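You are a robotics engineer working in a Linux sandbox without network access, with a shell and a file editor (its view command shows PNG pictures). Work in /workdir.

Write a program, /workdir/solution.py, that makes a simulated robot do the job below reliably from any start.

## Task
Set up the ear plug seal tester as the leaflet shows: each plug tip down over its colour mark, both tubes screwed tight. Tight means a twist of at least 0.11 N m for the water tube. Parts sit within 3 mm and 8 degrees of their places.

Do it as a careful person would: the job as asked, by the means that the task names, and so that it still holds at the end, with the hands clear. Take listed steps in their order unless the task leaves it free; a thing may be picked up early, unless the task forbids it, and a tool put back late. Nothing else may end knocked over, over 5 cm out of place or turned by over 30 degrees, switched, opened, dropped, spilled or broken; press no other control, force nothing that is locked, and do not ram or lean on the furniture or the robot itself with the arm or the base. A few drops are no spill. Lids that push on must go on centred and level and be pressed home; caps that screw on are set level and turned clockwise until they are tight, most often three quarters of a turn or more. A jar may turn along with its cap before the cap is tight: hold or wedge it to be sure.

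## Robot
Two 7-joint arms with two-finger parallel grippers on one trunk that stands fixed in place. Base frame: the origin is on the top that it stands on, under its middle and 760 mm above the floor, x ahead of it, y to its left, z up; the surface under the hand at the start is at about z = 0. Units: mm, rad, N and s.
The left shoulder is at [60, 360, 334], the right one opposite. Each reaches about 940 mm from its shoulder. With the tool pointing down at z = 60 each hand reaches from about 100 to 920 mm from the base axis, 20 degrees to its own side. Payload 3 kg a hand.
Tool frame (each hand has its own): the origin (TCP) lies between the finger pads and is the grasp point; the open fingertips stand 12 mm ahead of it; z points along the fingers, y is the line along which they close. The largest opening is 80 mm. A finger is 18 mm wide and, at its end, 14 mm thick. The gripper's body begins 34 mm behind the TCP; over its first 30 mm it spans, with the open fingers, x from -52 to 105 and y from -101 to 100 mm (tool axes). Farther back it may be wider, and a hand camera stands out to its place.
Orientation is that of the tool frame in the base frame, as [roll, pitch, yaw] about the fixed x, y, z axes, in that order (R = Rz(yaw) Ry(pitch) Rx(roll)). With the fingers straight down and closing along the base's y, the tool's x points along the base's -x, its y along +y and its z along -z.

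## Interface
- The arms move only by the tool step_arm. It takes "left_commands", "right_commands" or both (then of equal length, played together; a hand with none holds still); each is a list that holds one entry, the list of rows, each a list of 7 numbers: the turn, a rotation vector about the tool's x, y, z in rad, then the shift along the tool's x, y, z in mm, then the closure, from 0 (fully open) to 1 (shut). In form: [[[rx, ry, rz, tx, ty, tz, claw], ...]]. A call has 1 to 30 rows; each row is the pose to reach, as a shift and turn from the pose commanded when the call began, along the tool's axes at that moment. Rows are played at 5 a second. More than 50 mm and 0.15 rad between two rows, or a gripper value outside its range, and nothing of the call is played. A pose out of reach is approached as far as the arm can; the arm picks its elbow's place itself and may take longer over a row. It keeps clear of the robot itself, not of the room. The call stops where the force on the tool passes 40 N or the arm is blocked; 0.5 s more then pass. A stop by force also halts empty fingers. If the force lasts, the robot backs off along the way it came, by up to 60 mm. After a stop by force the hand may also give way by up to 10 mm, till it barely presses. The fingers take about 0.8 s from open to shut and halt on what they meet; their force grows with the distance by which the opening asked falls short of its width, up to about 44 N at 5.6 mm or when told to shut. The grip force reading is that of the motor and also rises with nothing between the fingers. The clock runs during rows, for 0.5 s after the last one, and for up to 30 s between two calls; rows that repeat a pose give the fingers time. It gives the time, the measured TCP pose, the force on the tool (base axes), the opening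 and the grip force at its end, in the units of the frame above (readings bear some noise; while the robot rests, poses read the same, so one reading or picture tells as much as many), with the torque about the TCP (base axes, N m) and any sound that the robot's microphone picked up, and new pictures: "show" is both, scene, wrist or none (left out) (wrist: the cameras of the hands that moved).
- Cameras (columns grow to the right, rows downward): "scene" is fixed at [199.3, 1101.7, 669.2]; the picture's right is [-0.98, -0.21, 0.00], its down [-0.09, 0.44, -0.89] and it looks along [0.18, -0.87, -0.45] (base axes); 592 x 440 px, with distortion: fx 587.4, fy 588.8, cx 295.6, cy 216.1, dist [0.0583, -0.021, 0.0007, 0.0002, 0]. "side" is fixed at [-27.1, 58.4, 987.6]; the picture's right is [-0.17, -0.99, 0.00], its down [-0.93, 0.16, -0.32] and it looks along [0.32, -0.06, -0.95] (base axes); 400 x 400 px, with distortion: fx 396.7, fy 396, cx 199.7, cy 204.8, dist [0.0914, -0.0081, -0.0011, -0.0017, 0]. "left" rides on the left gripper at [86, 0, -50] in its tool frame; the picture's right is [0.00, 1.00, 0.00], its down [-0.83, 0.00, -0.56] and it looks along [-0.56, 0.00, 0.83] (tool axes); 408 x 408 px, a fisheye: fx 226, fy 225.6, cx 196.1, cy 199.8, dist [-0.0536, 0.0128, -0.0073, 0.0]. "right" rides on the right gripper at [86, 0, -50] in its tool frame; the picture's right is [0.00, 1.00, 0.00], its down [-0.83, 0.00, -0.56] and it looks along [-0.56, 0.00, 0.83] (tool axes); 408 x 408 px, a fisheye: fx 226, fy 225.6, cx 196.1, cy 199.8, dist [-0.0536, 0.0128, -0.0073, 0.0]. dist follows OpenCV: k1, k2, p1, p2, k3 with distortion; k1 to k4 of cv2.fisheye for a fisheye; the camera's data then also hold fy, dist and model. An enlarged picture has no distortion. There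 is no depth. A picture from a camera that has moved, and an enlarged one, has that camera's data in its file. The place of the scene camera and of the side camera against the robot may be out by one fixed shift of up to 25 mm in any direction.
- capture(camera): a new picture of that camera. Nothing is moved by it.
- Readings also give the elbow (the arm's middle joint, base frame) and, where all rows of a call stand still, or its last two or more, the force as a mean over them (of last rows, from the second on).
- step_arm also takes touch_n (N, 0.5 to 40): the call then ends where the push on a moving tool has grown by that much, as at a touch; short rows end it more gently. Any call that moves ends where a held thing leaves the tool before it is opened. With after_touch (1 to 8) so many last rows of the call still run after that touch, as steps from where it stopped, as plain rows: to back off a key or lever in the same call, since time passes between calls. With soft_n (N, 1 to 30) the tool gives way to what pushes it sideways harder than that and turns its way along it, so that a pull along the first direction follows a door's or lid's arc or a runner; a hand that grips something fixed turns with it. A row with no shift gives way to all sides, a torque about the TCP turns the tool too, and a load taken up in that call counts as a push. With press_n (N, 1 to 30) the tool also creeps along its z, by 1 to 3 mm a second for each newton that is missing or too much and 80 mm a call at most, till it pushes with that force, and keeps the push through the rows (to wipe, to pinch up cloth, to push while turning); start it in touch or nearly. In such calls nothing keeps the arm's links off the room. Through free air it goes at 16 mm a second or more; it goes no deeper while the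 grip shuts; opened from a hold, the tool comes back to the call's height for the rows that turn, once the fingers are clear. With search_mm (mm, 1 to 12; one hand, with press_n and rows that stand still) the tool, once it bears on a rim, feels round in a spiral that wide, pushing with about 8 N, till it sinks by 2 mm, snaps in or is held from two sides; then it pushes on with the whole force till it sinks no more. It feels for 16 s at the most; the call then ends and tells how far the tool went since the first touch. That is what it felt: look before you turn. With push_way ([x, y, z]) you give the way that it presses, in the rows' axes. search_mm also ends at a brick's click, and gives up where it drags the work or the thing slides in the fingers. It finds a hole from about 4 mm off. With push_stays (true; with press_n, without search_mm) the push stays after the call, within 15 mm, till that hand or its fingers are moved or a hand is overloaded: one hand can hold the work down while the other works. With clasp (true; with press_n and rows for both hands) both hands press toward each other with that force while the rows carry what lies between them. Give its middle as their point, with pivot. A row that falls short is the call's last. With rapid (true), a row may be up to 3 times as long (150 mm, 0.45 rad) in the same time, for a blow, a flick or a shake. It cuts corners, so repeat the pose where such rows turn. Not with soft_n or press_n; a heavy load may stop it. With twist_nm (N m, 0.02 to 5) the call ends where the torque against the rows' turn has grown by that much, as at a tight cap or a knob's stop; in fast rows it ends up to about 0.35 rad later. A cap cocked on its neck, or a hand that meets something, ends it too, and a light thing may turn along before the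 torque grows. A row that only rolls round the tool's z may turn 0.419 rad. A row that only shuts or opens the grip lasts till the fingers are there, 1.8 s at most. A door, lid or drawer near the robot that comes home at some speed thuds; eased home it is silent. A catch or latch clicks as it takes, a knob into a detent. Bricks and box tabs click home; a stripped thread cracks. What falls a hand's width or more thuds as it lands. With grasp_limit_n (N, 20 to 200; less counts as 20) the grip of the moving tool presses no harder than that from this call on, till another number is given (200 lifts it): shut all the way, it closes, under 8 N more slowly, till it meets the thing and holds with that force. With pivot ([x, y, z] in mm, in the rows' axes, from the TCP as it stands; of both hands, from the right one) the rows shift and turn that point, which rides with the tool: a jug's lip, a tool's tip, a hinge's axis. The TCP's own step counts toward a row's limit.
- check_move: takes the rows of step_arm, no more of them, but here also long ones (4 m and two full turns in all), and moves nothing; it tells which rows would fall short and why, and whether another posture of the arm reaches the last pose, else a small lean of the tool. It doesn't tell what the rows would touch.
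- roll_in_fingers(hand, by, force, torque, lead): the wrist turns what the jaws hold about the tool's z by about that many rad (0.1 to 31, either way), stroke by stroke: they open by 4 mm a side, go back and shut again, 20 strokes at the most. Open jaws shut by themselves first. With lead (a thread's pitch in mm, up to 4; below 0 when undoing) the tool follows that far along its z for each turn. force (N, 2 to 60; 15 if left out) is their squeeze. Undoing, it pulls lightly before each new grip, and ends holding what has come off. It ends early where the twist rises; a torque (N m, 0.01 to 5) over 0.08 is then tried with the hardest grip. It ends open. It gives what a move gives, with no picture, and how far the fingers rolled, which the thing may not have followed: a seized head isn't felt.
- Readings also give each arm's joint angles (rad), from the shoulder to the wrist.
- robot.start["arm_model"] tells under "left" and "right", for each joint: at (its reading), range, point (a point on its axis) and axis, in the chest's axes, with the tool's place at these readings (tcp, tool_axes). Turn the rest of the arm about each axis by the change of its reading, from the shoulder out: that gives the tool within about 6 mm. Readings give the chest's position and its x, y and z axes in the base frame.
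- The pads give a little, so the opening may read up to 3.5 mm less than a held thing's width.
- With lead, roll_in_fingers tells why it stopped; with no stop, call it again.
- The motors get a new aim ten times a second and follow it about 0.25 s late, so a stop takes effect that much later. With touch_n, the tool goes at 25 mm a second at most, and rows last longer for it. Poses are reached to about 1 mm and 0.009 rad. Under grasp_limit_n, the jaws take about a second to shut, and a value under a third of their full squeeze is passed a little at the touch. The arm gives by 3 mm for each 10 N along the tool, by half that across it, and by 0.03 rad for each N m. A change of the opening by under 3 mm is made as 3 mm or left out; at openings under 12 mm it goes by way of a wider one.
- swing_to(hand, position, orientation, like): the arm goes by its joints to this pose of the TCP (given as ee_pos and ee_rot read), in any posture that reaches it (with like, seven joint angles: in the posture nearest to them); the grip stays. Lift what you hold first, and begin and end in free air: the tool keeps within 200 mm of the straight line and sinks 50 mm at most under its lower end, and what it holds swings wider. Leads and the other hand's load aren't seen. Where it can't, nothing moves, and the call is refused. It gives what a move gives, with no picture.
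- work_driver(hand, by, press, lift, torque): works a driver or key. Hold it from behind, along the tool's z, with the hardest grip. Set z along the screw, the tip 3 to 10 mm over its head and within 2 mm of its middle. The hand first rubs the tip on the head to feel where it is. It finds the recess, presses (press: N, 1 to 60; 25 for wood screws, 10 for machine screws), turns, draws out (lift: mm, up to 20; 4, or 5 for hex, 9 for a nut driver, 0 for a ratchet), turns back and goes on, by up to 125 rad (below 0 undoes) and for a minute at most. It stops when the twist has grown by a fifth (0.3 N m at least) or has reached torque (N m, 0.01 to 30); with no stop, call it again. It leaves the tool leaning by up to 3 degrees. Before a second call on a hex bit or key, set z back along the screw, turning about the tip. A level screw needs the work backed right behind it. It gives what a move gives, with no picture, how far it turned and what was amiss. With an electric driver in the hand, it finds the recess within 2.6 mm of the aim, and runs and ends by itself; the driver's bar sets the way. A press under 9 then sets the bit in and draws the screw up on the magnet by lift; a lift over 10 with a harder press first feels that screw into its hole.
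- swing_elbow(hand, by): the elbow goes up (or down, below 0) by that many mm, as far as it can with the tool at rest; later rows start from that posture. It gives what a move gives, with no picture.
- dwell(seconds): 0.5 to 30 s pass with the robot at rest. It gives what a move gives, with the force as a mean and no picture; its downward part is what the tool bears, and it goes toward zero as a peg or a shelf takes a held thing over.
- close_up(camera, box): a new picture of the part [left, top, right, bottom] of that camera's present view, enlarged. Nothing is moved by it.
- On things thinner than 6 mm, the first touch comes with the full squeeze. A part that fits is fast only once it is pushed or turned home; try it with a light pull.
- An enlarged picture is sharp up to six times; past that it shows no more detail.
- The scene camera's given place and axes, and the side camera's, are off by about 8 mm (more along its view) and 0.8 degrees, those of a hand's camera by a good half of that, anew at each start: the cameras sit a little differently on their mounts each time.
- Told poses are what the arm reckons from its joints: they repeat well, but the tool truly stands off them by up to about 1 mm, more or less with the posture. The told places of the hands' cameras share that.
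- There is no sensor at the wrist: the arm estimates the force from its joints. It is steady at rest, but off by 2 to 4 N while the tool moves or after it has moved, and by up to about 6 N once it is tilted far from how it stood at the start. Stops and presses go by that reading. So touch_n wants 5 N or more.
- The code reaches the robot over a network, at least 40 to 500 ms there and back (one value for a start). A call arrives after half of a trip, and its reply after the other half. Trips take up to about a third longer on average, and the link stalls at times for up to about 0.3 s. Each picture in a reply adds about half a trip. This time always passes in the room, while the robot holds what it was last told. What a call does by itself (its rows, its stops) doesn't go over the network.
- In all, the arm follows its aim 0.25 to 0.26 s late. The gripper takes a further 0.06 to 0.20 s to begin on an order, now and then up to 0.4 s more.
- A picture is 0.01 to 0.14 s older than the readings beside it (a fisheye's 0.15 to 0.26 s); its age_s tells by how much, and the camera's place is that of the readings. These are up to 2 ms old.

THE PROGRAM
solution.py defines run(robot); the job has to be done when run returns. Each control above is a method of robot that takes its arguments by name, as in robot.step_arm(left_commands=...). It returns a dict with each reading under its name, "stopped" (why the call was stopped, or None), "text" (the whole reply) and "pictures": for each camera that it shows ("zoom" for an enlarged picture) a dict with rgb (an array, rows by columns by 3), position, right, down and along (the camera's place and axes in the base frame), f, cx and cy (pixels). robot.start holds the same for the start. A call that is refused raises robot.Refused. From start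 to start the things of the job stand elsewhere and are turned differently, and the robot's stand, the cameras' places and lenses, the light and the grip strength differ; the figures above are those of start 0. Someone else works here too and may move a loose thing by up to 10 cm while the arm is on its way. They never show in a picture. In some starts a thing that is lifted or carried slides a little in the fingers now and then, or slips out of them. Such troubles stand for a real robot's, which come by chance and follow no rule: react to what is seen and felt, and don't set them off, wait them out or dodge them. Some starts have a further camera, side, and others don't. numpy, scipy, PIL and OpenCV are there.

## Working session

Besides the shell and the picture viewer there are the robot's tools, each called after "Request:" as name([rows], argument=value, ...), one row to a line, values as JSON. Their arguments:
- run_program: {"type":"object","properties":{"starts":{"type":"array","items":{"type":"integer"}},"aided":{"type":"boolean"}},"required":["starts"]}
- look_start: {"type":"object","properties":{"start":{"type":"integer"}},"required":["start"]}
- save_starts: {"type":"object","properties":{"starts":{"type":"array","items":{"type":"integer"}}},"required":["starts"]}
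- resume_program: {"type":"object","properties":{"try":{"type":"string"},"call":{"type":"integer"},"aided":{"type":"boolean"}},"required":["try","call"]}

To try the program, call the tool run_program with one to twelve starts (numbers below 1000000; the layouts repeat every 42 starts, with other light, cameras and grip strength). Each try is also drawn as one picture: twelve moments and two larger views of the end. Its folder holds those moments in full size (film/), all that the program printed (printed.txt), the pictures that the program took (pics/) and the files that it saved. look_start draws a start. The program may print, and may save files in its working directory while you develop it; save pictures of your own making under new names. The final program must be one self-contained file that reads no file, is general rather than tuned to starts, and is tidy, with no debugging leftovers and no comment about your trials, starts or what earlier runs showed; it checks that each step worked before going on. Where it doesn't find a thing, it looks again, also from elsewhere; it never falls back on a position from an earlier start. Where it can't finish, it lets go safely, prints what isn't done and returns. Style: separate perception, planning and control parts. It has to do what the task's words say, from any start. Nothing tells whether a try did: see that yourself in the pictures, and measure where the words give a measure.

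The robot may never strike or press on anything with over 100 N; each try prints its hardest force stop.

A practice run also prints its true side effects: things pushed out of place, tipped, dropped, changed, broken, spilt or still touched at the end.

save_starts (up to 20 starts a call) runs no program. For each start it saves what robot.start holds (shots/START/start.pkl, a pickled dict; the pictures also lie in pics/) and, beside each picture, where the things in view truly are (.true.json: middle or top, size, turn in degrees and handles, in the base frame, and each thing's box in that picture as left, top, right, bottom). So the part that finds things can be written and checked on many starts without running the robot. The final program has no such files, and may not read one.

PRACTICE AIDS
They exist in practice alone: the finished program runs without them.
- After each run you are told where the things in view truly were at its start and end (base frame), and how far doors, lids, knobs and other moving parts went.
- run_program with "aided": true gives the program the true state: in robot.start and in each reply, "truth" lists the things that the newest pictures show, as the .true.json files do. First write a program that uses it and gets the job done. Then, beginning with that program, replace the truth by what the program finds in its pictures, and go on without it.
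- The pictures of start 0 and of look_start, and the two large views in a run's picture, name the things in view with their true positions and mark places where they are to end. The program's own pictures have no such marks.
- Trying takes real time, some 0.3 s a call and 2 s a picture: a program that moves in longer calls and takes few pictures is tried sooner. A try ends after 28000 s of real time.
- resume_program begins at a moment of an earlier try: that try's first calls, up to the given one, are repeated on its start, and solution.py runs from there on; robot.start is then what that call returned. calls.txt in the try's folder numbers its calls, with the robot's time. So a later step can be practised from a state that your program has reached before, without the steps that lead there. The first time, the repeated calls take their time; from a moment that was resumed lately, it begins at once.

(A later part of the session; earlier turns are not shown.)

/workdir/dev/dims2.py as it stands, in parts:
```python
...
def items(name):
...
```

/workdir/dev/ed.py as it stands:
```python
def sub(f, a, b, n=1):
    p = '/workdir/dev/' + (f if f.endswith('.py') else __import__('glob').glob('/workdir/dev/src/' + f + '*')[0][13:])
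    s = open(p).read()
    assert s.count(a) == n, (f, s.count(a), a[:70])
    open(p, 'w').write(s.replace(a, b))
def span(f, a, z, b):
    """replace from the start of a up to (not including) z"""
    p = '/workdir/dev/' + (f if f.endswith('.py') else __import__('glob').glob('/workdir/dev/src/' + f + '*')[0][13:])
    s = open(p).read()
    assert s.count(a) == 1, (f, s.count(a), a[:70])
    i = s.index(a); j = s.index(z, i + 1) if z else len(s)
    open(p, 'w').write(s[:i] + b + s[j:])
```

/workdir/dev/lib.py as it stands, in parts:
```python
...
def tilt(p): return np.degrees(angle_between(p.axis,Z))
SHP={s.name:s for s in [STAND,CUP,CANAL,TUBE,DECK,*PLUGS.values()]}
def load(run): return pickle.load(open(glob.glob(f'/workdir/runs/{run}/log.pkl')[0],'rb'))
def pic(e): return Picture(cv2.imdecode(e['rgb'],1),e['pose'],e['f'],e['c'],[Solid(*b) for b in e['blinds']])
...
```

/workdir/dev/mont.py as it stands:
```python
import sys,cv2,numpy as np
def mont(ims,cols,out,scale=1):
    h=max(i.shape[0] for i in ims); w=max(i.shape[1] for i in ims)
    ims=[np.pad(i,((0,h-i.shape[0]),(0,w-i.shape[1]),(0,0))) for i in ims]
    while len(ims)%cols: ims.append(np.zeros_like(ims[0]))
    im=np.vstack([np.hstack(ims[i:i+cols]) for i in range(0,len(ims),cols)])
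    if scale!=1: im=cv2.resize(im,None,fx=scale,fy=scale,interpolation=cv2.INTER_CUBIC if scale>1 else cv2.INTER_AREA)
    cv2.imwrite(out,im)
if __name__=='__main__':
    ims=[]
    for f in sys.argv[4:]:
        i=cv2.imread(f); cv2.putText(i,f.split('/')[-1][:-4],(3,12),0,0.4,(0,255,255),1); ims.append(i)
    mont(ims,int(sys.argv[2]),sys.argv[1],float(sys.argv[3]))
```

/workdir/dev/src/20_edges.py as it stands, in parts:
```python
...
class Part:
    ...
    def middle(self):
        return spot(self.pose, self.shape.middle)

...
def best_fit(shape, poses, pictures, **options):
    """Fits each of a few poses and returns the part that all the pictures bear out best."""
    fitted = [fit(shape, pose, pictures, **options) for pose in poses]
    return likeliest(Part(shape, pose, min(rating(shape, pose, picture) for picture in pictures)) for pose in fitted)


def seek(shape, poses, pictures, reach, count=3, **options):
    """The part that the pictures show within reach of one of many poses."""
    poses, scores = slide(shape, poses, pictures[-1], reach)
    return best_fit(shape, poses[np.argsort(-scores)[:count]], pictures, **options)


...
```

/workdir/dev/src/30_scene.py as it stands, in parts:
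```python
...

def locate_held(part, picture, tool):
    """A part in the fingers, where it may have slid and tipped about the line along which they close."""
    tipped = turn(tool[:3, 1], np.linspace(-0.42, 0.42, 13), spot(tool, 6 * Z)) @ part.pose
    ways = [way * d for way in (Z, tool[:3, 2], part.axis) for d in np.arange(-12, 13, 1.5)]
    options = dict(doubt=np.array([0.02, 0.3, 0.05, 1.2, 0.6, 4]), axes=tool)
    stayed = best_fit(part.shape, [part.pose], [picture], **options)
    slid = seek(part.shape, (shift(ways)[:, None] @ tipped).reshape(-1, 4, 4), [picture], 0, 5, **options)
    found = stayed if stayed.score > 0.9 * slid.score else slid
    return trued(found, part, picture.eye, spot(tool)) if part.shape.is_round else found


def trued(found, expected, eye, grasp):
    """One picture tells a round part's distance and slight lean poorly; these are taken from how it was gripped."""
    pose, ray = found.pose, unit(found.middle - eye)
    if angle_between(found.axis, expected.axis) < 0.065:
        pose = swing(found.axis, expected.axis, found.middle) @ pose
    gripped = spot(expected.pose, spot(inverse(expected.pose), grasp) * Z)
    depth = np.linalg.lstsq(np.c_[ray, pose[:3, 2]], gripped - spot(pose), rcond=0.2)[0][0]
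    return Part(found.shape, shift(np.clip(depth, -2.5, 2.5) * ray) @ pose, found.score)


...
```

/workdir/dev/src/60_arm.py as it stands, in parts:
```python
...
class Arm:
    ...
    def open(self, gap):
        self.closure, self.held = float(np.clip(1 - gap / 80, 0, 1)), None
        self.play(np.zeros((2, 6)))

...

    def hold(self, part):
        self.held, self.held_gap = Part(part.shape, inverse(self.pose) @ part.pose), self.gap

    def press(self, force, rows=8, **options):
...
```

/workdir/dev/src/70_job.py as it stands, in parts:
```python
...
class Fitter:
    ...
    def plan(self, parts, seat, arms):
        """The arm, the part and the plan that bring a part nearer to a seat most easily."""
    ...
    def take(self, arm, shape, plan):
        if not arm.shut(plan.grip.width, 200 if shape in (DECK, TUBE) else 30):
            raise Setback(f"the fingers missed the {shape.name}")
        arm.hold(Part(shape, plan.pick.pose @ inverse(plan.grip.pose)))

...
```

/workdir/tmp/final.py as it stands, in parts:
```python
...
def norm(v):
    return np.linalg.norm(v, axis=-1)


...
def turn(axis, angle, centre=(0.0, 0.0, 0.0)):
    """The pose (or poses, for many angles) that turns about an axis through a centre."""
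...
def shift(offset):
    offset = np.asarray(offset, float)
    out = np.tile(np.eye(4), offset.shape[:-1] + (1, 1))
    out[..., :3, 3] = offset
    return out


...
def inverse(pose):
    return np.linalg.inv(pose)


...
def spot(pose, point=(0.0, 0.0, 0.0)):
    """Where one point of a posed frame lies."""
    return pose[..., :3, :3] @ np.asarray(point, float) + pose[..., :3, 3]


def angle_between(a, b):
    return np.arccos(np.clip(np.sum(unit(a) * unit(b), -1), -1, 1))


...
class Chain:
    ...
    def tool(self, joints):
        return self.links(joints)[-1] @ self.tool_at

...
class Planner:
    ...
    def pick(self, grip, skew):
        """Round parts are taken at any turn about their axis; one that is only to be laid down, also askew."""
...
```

```bash
cd /workdir/dev && export OMP_NUM_THREADS=1 && python - <<'E'
from ed import *
sub('30', '''    found = stayed if stayed.score > 0.9 * slid.score else slid
''', '''    likelihood = 0.95 - 0.012 * norm(slid.middle - part.middle) - 0.5 * angle_between(slid.axis, part.axis)
    found = stayed if stayed.score > likelihood * slid.score else slid
''')
sub('60', '''    def hold(self, part):
        self.held, self.held_gap = Part(part.shape, inverse(self.pose) @ part.pose), self.gap
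''', '''    def hold(self, part, grasp):
        """Takes note of a part that was gripped at a point, which the fingers have drawn to their middle."""
        centred = shift(-spot(inverse(self.pose), grasp) * Y) @ inverse(self.pose)
        self.held, self.held_gap = Part(part.shape, centred @ part.pose), self.gap
''')
sub('70', '''arm.hold(Part(shape, plan.pick.pose @ inverse(plan.grip.pose)))''', '''arm.hold(Part(shape, plan.pick.pose @ inverse(plan.grip.pose)), spot(plan.pick.pose))''')
E
cat > t_held.py <<'E'
from lib import *
D=pickle.load(open('../tmp/held.pkl','rb')); rng=np.random.default_rng(0)
for n in sys.argv[1:]:
    res={}
    for x in [x for x in D if n in x['name'] and x['first']][-70:]:
        S=SHP[x['name']]; tool=x['e']['tool']; p=pic(x['e']); ex=Part(S,x['exp'])
        if tilt(ex)>40: continue
        g=spot(ex.pose,spot(inverse(ex.pose),spot(tool))*Z); off=spot(inverse(tool),g)[1]
        cen=shift(-off*tool[:3,1])@ex.pose
        for k,pose in (('old',None),('new',cen),('slide',shift(rng.uniform(2,7)*Z)@cen)):
            r=Part(S,x['got'],x['score']) if pose is None else locate_held(Part(S,pose),p,tool)
            res.setdefault(k,[]).append([*np.abs((r.middle-x['c'])@tool[:3,:3]),abs(tilt(r)-x['tilt']),r.score])
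    for k,v in res.items():
        v=np.array(v); print(n,k,len(v),'mean',v.mean(0),'bad',[tuple(np.round(r[:4]).astype(int).tolist()) for r in v if r[:3].max()>2.6 or r[3]>5])
E
python t_held.py yellow black canal
```

```text
yellow old 59 mean [0.61 0.43 0.55 0.77 0.52] bad [(6, 1, 7, 17)]
yellow new 59 mean [0.52 0.45 0.43 0.49 0.53] bad []
yellow slide 59 mean [1.08 0.45 2.44 2.96 0.53] bad [(1, 0, 4, 0), (0, 1, 3, 0), (3, 1, 1, 10), (1, 1, 1, 6), (1, 1, 3, 6), (0, 1, 4, 0), (3, 0, 1, 7), (2, 1, 1, 6), (2, 0, 0, 5), (2, 0, 1, 6), (0, 0, 4, 1), (0, 0, 4, 0), (0, 0, 3, 0), (1, 1, 4, 1), (3, 0, 1, 6), (2, 0, 2, 10), (1, 1, 3, 0), (1, 0, 3, 1), (0, 0, 4, 0), (3, 1, 0, 12), (0, 0, 6, 1), (0, 0, 5, 5), (2, 1, 8, 12), (0, 1, 3, 0), (2, 0, 5, 1), (0, 1, 4, 0), (0, 1, 5, 0), (0, 0, 3, 0), (0, 0, 4, 0), (2, 1, 1, 7), (2, 0, 0, 12), (0, 1, 4, 1), (0, 1, 3, 0), (1, 1, 3, 0), (0, 1, 4, 0), (0, 0, 3, 0), (0, 0, 4, 0), (0, 0, 4, 0), (2, 1, 1, 5), (3, 0, 1, 0), (2, 0, 0, 5), (3, 0, 1, 10), (1, 0, 4, 0), (2, 1, 1, 7), (2, 0, 4, 1), (0, 0, 4, 0)]
black old 58 mean [0.64 0.48 0.47 0.4  0.54] bad [(11, 2, 7, 2)]
black new 58 mean [0.49 0.44 0.37 0.65 0.54] bad [(2, 1, 1, 16)]
black slide 58 mean [0.97 0.42 3.23 2.07 0.45] bad [(1, 1, 3, 4), (1, 0, 3, 0), (0, 1, 5, 0), (1, 0, 5, 1), (2, 0, 2, 7), (1, 1, 6, 0), (4, 0, 2, 0), (1, 0, 6, 1), (0, 0, 5, 0), (0, 0, 3, 0), (0, 1, 5, 1), (0, 0, 6, 0), (0, 0, 5, 0), (0, 0, 6, 0), (0, 0, 5, 0), (1, 0, 3, 0), (0, 0, 5, 0), (0, 0, 4, 0), (0, 0, 5, 0), (1, 0, 5, 0), (1, 0, 6, 0), (6, 1, 3, 13), (7, 0, 4, 12), (0, 0, 6, 1), (1, 0, 6, 0), (1, 1, 6, 0), (0, 0, 5, 0), (2, 0, 0, 12), (2, 0, 3, 4), (4, 0, 0, 14), (1, 2, 3, 4), (0, 0, 5, 1), (3, 0, 2, 3), (1, 0, 4, 1), (2, 0, 7, 8), (1, 1, 6, 1), (0, 0, 5, 1), (1, 1, 6, 1), (2, 0, 1, 13), (0, 0, 6, 0), (1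, 0, 5, 0)]
canal old 70 mean [0.58 0.37 0.41 0.64 0.61] bad [(3, 0, 1, 0)]
canal new 70 mean [0.57 0.37 0.41 0.64 0.61] bad [(3, 0, 1, 0)]
canal slide 70 mean [0.58 0.37 0.41 0.64 0.61] bad [(3, 0, 1, 0), (3, 0, 1, 1)]
```

```bash
cd /workdir/dev && export OMP_NUM_THREADS=1 && python - <<'E'
from ed import *
span('30', 'def locate_held(', 'def trued(', '''def locate_held(part, picture, tool):
    """A part in the fingers, where it may have slid or, less likely, tipped about the line along which they close."""
    slides = shift([way * d for way in (Z, tool[:3, 2], part.axis) for d in np.arange(-12, 13, 1.0)])
    tipped = turn(tool[:3, 1], np.linspace(-0.42, 0.42, 13), spot(tool, 6 * Z)) @ part.pose
    stiff, free = (dict(doubt=np.array([0.02, tip, 0.05, 1.2, 0.6, 4]), axes=tool) for tip in (0.02, 0.3))
    fits = [best_fit(part.shape, [part.pose], [picture], **stiff),
            seek(part.shape, slides @ part.pose, [picture], 0, 6, **stiff),
            seek(part.shape, (slides[:, None] @ tipped).reshape(-1, 4, 4), [picture], 0, 5, **free)]
    found = max(fits, key=lambda fitted: fitted.score * (1 - 0.015 * norm(fitted.middle - part.middle)
                                                         - 0.9 * angle_between(fitted.axis, part.axis)))
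    return trued(found, part, picture.eye, spot(tool)) if part.shape.is_round else found


''')
E
cat > t_held.py <<'E'
from lib import *
D=pickle.load(open('../tmp/held.pkl','rb')); rng=np.random.default_rng(0)
for n in sys.argv[2:]:
    res={}
    for x in [x for x in D if n in x['name'] and x['first']][-int(sys.argv[1]):]:
        S=SHP[x['name']]; tool=x['e']['tool']; p=pic(x['e']); ex=Part(S,x['exp'])
        if tilt(ex)>40: continue
        g=spot(ex.pose,spot(inverse(ex.pose),spot(tool))*Z); off=spot(inverse(tool),g)[1]*S.is_round
        cen=shift(-off*tool[:3,1])@ex.pose
        for k,pose in (('old',None),('new',cen),('slide',shift(rng.uniform(2,9)*Z)@cen),('tip',turn(tool[:3,1],rng.uniform(0.15,0.35)*rng.choice([-1,1]),spot(tool,6*Z))@cen)):
            r=Part(S,x['got'],x['score']) if pose is None else locate_held(Part(S,pose),p,tool)
            d=r.middle-x['c']; res.setdefault(k,[]).append([norm(d[:2]),abs(d[2]),abs(tilt(r)-x['tilt']),r.score])
    for k,v in res.items():
        v=np.array(v); print(n,k,len(v),'mean',v.mean(0),'side>2.6',(v[:,0]>2.6).sum(),'axial>2.6',(v[:,1]>2.6).sum(),'tilt>5',(v[:,2]>5).sum(),'tilt>10',(v[:,2]>10).sum(),'minscore %.2f'%v[:,3].min())
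E
time python t_held.py 60 yellow black; time python t_held.py 30 canal cup tube deck
```

```text
yellow old 59 mean [0.8  0.57 0.77 0.52] side>2.6 1 axial>2.6 1 tilt>5 1 tilt>10 1 minscore 0.42
yellow new 59 mean [0.86 0.47 0.95 0.53] side>2.6 1 axial>2.6 0 tilt>5 4 tilt>10 0 minscore 0.40
yellow slide 59 mean [0.76 1.32 0.66 0.53] side>2.6 1 axial>2.6 14 tilt>5 1 tilt>10 0 minscore 0.18
yellow tip 59 mean [ 1.9   3.48 12.36  0.48] side>2.6 15 axial>2.6 31 tilt>5 53 tilt>10 43 minscore 0.24
black old 58 mean [0.73 0.58 0.4  0.54] side>2.6 0 axial>2.6 1 tilt>5 0 tilt>10 0 minscore 0.43
black new 58 mean [0.68 0.57 0.41 0.54] side>2.6 0 axial>2.6 1 tilt>5 0 tilt>10 0 minscore 0.42
black slide 58 mean [0.68 1.08 0.47 0.53] side>2.6 0 axial>2.6 4 tilt>5 0 tilt>10 0 minscore 0.17
black tip 58 mean [2.07 2.35 9.93 0.48] side>2.6 14 axial>2.6 12 tilt>5 39 tilt>10 31 minscore 0.21
canal old 30 mean [0.69 0.44 0.72 0.61] side>2.6 0 axial>2.6 0 tilt>5 0 tilt>10 0 minscore 0.45
canal new 30 mean [0.69 0.43 0.72 0.64] side>2.6 0 axial>2.6 0 tilt>5 0 tilt>10 0 minscore 0.46
canal slide 30 mean [0.69 0.44 0.72 0.64] side>2.6 0 axial>2.6 0 tilt>5 0 tilt>10 0 minscore 0.46
canal tip 30 mean [1.53 1.06 0.96 0.61] side>2.6 1 axial>2.6 0 tilt>5 0 tilt>10 0 minscore 0.46
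cup old 30 mean [0.73 0.38 0.33 0.5 ] side>2.6 0 axial>2.6 0 tilt>5 0 tilt>10 0 minscore 0.37
cup new 30 mean [0.74 0.38 0.33 0.5 ] side>2.6 0 axial>2.6 0 tilt>5 0 tilt>10 0 minscore 0.37
cup slide 30 mean [0.83 0.42 0.33 0.49] side>2.6 1 axial>2.6 0 tilt>5 0 tilt>10 0 minscore 0.22
cup tip 30 mean [1.63 1.16 0.96 0.5 ] side>2.6 3 axial>2.6 1 tilt>5 1 tilt>10 1 minscore 0.30
tube old 30 mean [0.55 0.47 0.32 0.57] side>2.6 0 axial>2.6 0 tilt>5 0 tilt>10 0 minscore 0.48
tube new 30 mean [0.55 0.46 0.32 0.57] side>2.6 0 axial>2.6 0 tilt>5 0 tilt>10 0 minscore 0.49
tube slide 30 mean [0.55 1.25 0.32 0.52] side>2.6 0 axial>2.6 4 tilt>5 0 tilt>10 0 minscore 0.09
tube tip 30 mean [2.13 1.56 2.53 0.52] side>2.6 4 axial>2.6 3 tilt>5 4 tilt>10 4 minscore 0.12
deck old 30 mean [0.58 0.8  0.47 0.5 ] side>2.6 0 axial>2.6 0 tilt>5 0 tilt>10 0 minscore 0.38
deck new 30 mean [0.59 0.86 0.5  0.51] side>2.6 0 axial>2.6 0 tilt>5 0 tilt>10 0 minscore 0.44
deck slide 30 mean [0.59 0.85 0.5  0.51] side>2.6 0 axial>2.6 0 tilt>5 0 tilt>10 0 minscore 0.44
deck tip 30 mean [0.59 0.82 0.48 0.51] side>2.6 0 axial>2.6 0 tilt>5 0 tilt>10 0 minscore 0.38
real	1m37.848s
user	1m28.568s
sys	0m9.242s

real	1m36.994s
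user	1m30.493s
sys	0m6.363s
```

```bash
cd /workdir/dev && export OMP_NUM_THREADS=1 && python - <<'E'
from ed import *
span('30', 'def locate_held(', 'def trued(', '''def locate_held(part, picture, tool):
    """A part in the fingers, where it may have slid or, less likely, tipped about the line along which they close."""
    stiff, free = (dict(doubt=np.array([0.02, tip, 0.05, 1.2, 0.6, 4]), axes=tool) for tip in (0.02, 0.3))
    slides = shift([way * d for way in (Z, tool[:3, 2], part.axis) for d in np.arange(-12, 13, 1.5)])
    tips = turn(tool[:3, 1], np.linspace(-0.42, 0.42, 13), spot(tool, 6 * Z)) @ part.pose
    tipped = seek(part.shape, (slides[:, None] @ tips).reshape(-1, 4, 4), [picture], 0, 5, **free)
    tipped.score *= 0.8
    slid = [best_fit(part.shape, [shift(d * Z) @ part.pose], [picture], **stiff) for d in np.arange(-13.5, 8, 1.5)]
    found = max([*slid, tipped], key=lambda fitted: fitted.score * (1 - 0.015 * norm(fitted.middle - part.middle)))
    return trued(found, part, picture.eye, spot(tool)) if part.shape.is_round else found


''')
E
python t_held.py 60 yellow black;  python t_held.py 30 canal cup tube deck
```

```text
yellow old 59 mean [0.8  0.57 0.77 0.52] side>2.6 1 axial>2.6 1 tilt>5 1 tilt>10 1 minscore 0.42
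yellow new 59 mean [0.73 2.21 0.55 0.56] side>2.6 0 axial>2.6 32 tilt>5 0 tilt>10 0 minscore 0.45
yellow slide 59 mean [0.72 3.19 0.55 0.57] side>2.6 0 axial>2.6 48 tilt>5 0 tilt>10 0 minscore 0.44
yellow tip 59 mean [2.36 2.47 9.22 0.47] side>2.6 28 axial>2.6 18 tilt>5 47 tilt>10 26 minscore 0.28
black old 58 mean [0.73 0.58 0.4  0.54] side>2.6 0 axial>2.6 1 tilt>5 0 tilt>10 0 minscore 0.43
black new 58 mean [0.68 0.39 0.68 0.54] side>2.6 0 axial>2.6 0 tilt>5 1 tilt>10 1 minscore 0.33
black slide 58 mean [0.73 1.17 0.47 0.53] side>2.6 1 axial>2.6 7 tilt>5 0 tilt>10 0 minscore 0.31
black tip 58 mean [2.34 1.54 7.57 0.45] side>2.6 21 axial>2.6 7 tilt>5 31 tilt>10 22 minscore 0.31
canal old 30 mean [0.69 0.44 0.72 0.61] side>2.6 0 axial>2.6 0 tilt>5 0 tilt>10 0 minscore 0.45
canal new 30 mean [0.69 0.43 0.72 0.65] side>2.6 0 axial>2.6 0 tilt>5 0 tilt>10 0 minscore 0.51
canal slide 30 mean [0.69 0.44 0.72 0.64] side>2.6 0 axial>2.6 0 tilt>5 0 tilt>10 0 minscore 0.51
canal tip 30 mean [1.47 1.1  1.32 0.49] side>2.6 1 axial>2.6 0 tilt>5 1 tilt>10 1 minscore 0.36
cup old 30 mean [0.73 0.38 0.33 0.5 ] side>2.6 0 axial>2.6 0 tilt>5 0 tilt>10 0 minscore 0.37
cup new 30 mean [0.74 0.38 0.33 0.5 ] side>2.6 0 axial>2.6 0 tilt>5 0 tilt>10 0 minscore 0.37
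cup slide 30 mean [0.74 0.38 0.33 0.5 ] side>2.6 0 axial>2.6 0 tilt>5 0 tilt>10 0 minscore 0.37
cup tip 30 mean [1.63 1.16 0.94 0.4 ] side>2.6 3 axial>2.6 1 tilt>5 1 tilt>10 1 minscore 0.28
tube old 30 mean [0.55 0.47 0.32 0.57] side>2.6 0 axial>2.6 0 tilt>5 0 tilt>10 0 minscore 0.48
tube new 30 mean [0.55 0.46 0.32 0.57] side>2.6 0 axial>2.6 0 tilt>5 0 tilt>10 0 minscore 0.49
tube slide 30 mean [0.55 0.46 0.32 0.57] side>2.6 0 axial>2.6 0 tilt>5 0 tilt>10 0 minscore 0.49
tube tip 30 mean [2.37 1.85 2.74 0.42] side>2.6 5 axial>2.6 5 tilt>5 5 tilt>10 4 minscore 0.14
deck old 30 mean [0.58 0.8  0.47 0.5 ] side>2.6 0 axial>2.6 0 tilt>5 0 tilt>10 0 minscore 0.38
deck new 30 mean [0.59 0.86 0.47 0.51] side>2.6 0 axial>2.6 0 tilt>5 0 tilt>10 0 minscore 0.43
deck slide 30 mean [0.59 0.85 0.47 0.51] side>2.6 0 axial>2.6 0 tilt>5 0 tilt>10 0 minscore 0.43
deck tip 30 mean [0.64 0.93 0.79 0.41] side>2.6 0 axial>2.6 1 tilt>5 1 tilt>10 1 minscore 0.32
```

```bash
cd /workdir/dev; cat src/30_scene.py; cat t_held.py
```

```text
def furnishings():
    """Keep-out zones in the stand's frame: leaflet, mouse, laptop, tripod, ear block and plug case."""
    laptop = turn(Z, 0.45)
    return [Solid(shift([244, 135, 124]) @ turn(Y, 0.524), [1, 211, 153], pad=3),
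            block((252, 362), (-80, 350), (-9, 135)),
            Solid(shift([177, -401, 8]) @ turn(Z, 0.68), [40, 21, 9], pad=9),
            Solid(shift([313, -590, 36]) @ laptop, [125, 170, 45], pad=5),
            Solid(shift([203, -640, 155]) @ laptop, [25, 170, 165], pad=10),
            block((-93, 127), (-650, -535), (-9, 410), pad=10),
            block((-107, 113), (-710, -505), (-9, 31)),
            block((-70, 6), (428, 540), (-9, 33), pad=2),
            block((-88, 24), (446, 522), (-9, 33), pad=2),
            drum(24, (-9, 32), (358, -136))]


BOARD_LEVEL = 9.0
BOARD = [block((-92, 148), (-350, 350), (-BOARD_LEVEL, 0)), block((-57, -31), (-260, -160), (0, 19)),
         block((64, 104), (171, 179), (0, 8)), block((64, 104), (281, 289), (0, 8))]
MAST = [block((-65, 62), (-50, 50), (0, 105)), block((-190, 5), (-35, 35), (0, 950), pad=10)]


class Scene:
    """What is known of the bench: furnishings, stand, seats filled, loose parts, and places where a grip is awkward."""

    def __init__(self, stand):
        self.bench = self.stand = stand
        self.board = [solid.moved(stand) for solid in BOARD]
        self.room = [solid.moved(stand) for solid in furnishings()] + MAST
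        self.loose, self.filled, self.awkward = [], [], []

    def seated(self, seat):
        return Part(seat.shape, self.stand @ seat.pose)

    def tester(self):
        return [Part(STAND, self.stand)] + [self.seated(seat) for seat in self.filled]

    def solids(self, but=None):
        return (self.room + self.board + [solid for part in self.tester() for solid in part.solids()]
                + [solid.padded(2) for part in self.loose if part is not but for solid in part.solids()])

    def level(self, points):
        """The height of the table, the board, the stand's plate or the deck under each point."""
        out = np.zeros(points.shape[:-1])
        for solid in [self.board[0]] + [part.solids()[0] for part in self.tester() if not part.shape.is_round]:
            over = (np.abs(solid.local(points)[..., :2]) < solid.half[:2]).all(-1)
            out = np.where(over, spot(solid.pose)[2] + solid.half[2], out)
        return out

    def flat_spots(self):
        """For each side of the stand: places clear of the board's edge, the handiest first."""
        grid = np.mgrid[-35:250:25, 115:320:25, 0:1].reshape(3, -1).T
        for side in (1, -1):
            spots = apply(self.bench, grid[np.argsort(norm(grid - [50, 150, 0]))] * [1, side, 1])
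            spots[:, 2] = self.level(spots)
            yield spots[np.ptp(self.level(spots[:, None] + 40 * heading(around(8))), axis=1) < 1]


def blinds_of(parts):
    """The solids by which some parts hide what is behind them."""
    return [solid.moved(part.pose) for part in parts for solid in part.shape.opaque]


def mark_colours(picture, stand):
    """The colour of the mark by each of the stand's two stations."""
    marks = apply(stand, np.array([dots(2, PLATE_TOP, centre) for centre in MARKS]))
    first, second = sample(picture.colours()["yellow"], picture.project(marks)).mean(1)
    return ("yellow", "black") if first >= second else ("black", "yellow")


def candidates(shape, pictures, scene):
    """Parts of one shape that pictures from one place may show on the bench, the likeliest first."""
    grid = np.mgrid[-40:720:40, -600:601:40, 0:1].reshape(3, -1).T.astype(float)
    grid[:, 2] = scene.level(grid)
    middles = grid + 0.7 * shape.middle
    margins = np.array([np.minimum(uv := p.project(middles), p.size - uv).min(1) * p.shows(middles) for p in pictures])
    resting, known, guesses = resting_poses(shape, quick=True), scene.tester() + scene.loose, []
    for point, middle, margin, index in zip(grid, middles, margins.max(0), margins.argmax(0)):
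        picture = pictures[index]
        if margin > 10 and all(picture.has_colour(colour, middle, 22 + 0.5 * shape.height) for colour in shape.colours):
            poses, scores = slide(shape, shift(point) @ resting, picture, 24)
            poses = poses[np.argsort(-scores)[:2]]
            weight = credibility(Part(shape, poses[0]), picture, known)
            if weight > 0.3:
                guesses.append((weight * scores.max(), poses, picture))
    parts = []
    for _, poses, picture in sorted(guesses, key=lambda guess: -guess[0])[:10]:
        parts.append(best_fit(shape, poses, [picture]))
        parts[-1].score *= credibility(parts[-1], picture, known)
    parts.sort(key=lambda part: -part.score)
    return [part for i, part in enumerate(parts) if all(norm(part.middle - p.middle) > 20 for p in parts[:i])]


def steadied(part, eye, scene):
    """The nearest pose in which the part stands or lies flat, and is seen from the eye in the same place."""
    tilt, rests = angle_between(part.axis, Z), np.radians([0, part.shape.lying_tilt, 180])
    pose = turn(unit(np.cross(Z, part.axis)), rests[np.abs(rests - tilt).argmin()] - tilt, part.middle) @ part.pose
    ray = part.middle - eye
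    return shift(ray * (scene.level(part.middle) - apply(pose, part.shape.surface)[:, 2].min()) / ray[2]) @ pose


def both_ways(shape, pose):
    """A pose and, for a cup, whose ends look much alike, the pose with its ends swapped."""
    return pose @ turn(X, [0, np.pi] if shape is CUP else [0], shape.middle)


def end_signs(pose, picture):
    """How well a cup's ends suit a pose: by the edge of its floor and, if it stands, by its bright rim."""
    floor = Match(CUP_FLOOR, pose, picture, 0.6)
    ends = picture.project(apply(pose, np.r_[dots(18, 0, count=400), dots(18, 40, count=400)]))
    apart = norm(picture.project(apply(pose, floor.points))[:, None] - ends).min(1) > max(floor.reach, 2)
    paleness = np.log(cv2.GaussianBlur(picture.rgb.astype(np.float32), (0, 0), 1.0).min(2) + 6)
    rim, inside = (apply(pose, dots(radius, 40, count=64)) for radius in (17.3, 15.7))
    contrast = np.tanh((sample(paleness, picture.project(rim)) - sample(paleness, picture.project(inside))) / 0.04)
    return (floor.trust(floor.errors(pose))[apart].sum() / len(CUP_FLOOR.rims)
            + 0.5 * abs(pose[2, 2]) * np.mean(contrast * picture.shows(rim)) + 0.05 * pose[2, 2])


def locate(guess, pictures, scene, reach):
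    """A loose part as the pictures show it, sought in all its attitudes within reach of a guess."""
    shape, resting = guess.shape, resting_poses(guess.shape)
    free = seek(shape, shift(guess.middle - spot(resting, shape.middle)) @ resting, pictures, reach, 4)
    free = likeliest([free, seek(shape, guess.pose[None], pictures, reach)])
    free = likeliest([free, seek(shape, both_ways(shape, free.pose), pictures, 3)])
    flat = seek(shape, both_ways(shape, steadied(free, pictures[-1].eye, scene)), pictures, 8, doubt=LEVEL)
    part = flat if flat.score > 0.85 * free.score else free
    if shape is CUP:
        part.pose = max(both_ways(shape, part.pose), key=lambda pose: sum(end_signs(pose, p) for p in pictures))
    return part


def credibility(part, picture, known):
    """From 0 to 1: low for a part that is half hidden, is seen against a known part, or would stand inside one."""
    solids = [solid for other in known for solid in other.solids()]
    core = (part.surface() + part.middle) / 2
    if any(solid.distance(core).min() < -2 for solid in solids):
        return 0.0
    beyond = part.middle + 300 * unit(part.middle - picture.eye)
    backed = any(solid.cuts(picture.eye, beyond) for solid in solids)
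    return (0.55 if backed else 1) * ramp(Match(part.shape, part.pose, picture, 1).share, 0.4, 0.9)


def locate_held(part, picture, tool):
    """A part in the fingers, where it may have slid or, less likely, tipped about the line along which they close."""
    stiff, free = (dict(doubt=np.array([0.02, tip, 0.05, 1.2, 0.6, 4]), axes=tool) for tip in (0.02, 0.3))
    slides = shift([way * d for way in (Z, tool[:3, 2], part.axis) for d in np.arange(-12, 13, 1.5)])
    tips = turn(tool[:3, 1], np.linspace(-0.42, 0.42, 13), spot(tool, 6 * Z)) @ part.pose
    tipped = seek(part.shape, (slides[:, None] @ tips).reshape(-1, 4, 4), [picture], 0, 5, **free)
    tipped.score *= 0.8
    slid = [best_fit(part.shape, [shift(d * Z) @ part.pose], [picture], **stiff) for d in np.arange(-13.5, 8, 1.5)]
    found = max([*slid, tipped], key=lambda fitted: fitted.score * (1 - 0.015 * norm(fitted.middle - part.middle)))
    return trued(found, part, picture.eye, spot(tool)) if part.shape.is_round else found


def trued(found, expected, eye, grasp):
    """One picture tells a round part's distance and slight lean poorly; these are taken from how it was gripped."""
    pose, ray = found.pose, unit(found.middle - eye)
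    if angle_between(found.axis, expected.axis) < 0.065:
        pose = swing(found.axis, expected.axis, found.middle) @ pose
    gripped = spot(expected.pose, spot(inverse(expected.pose), grasp) * Z)
    depth = np.linalg.lstsq(np.c_[ray, pose[:3, 2]], gripped - spot(pose), rcond=0.2)[0][0]
    return Part(found.shape, shift(np.clip(depth, -2.5, 2.5) * ray) @ pose, found.score)


def locate_seated(part, picture):
    """A part at its seat, where it may stand too high or askew."""
    leans = [np.eye(4)] + [turn(axis, 0.15, spot(part.pose)) for axis in heading(around(6))]
    poses = [shift(rise * Z) @ lean @ part.pose for rise in range(0, 20, 2) for lean in leans]
    options = dict(doubt=np.array([0.1, 0.1, 0.05, 1, 1, 3]))
    home = best_fit(part.shape, [part.pose], [picture], **options)
    other = likeliest([seek(part.shape, np.array(poses), [picture], 2, **options),
                       best_fit(part.shape, shift(np.outer([3, 6, 9], Z)) @ part.pose, [picture], **options)])
    return home if home.score > 0.85 * other.score else other
from lib import *
D=pickle.load(open('../tmp/held.pkl','rb')); rng=np.random.default_rng(0)
for n in sys.argv[2:]:
    res={}
    for x in [x for x in D if n in x['name'] and x['first']][-int(sys.argv[1]):]:
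        S=SHP[x['name']]; tool=x['e']['tool']; p=pic(x['e']); ex=Part(S,x['exp'])
        if tilt(ex)>40: continue
        g=spot(ex.pose,spot(inverse(ex.pose),spot(tool))*Z); off=spot(inverse(tool),g)[1]*S.is_round
        cen=shift(-off*tool[:3,1])@ex.pose
        for k,pose in (('old',None),('new',cen),('slide',shift(rng.uniform(2,9)*Z)@cen),('tip',turn(tool[:3,1],rng.uniform(0.15,0.35)*rng.choice([-1,1]),spot(tool,6*Z))@cen)):
            r=Part(S,x['got'],x['score']) if pose is None else locate_held(Part(S,pose),p,tool)
            d=r.middle-x['c']; res.setdefault(k,[]).append([norm(d[:2]),abs(d[2]),abs(tilt(r)-x['tilt']),r.score])
    for k,v in res.items():
        v=np.array(v); print(n,k,len(v),'mean',v.mean(0),'side>2.6',(v[:,0]>2.6).sum(),'axial>2.6',(v[:,1]>2.6).sum(),'tilt>5',(v[:,2]>5).sum(),'tilt>10',(v[:,2]>10).sum(),'minscore %.2f'%v[:,3].min())
```

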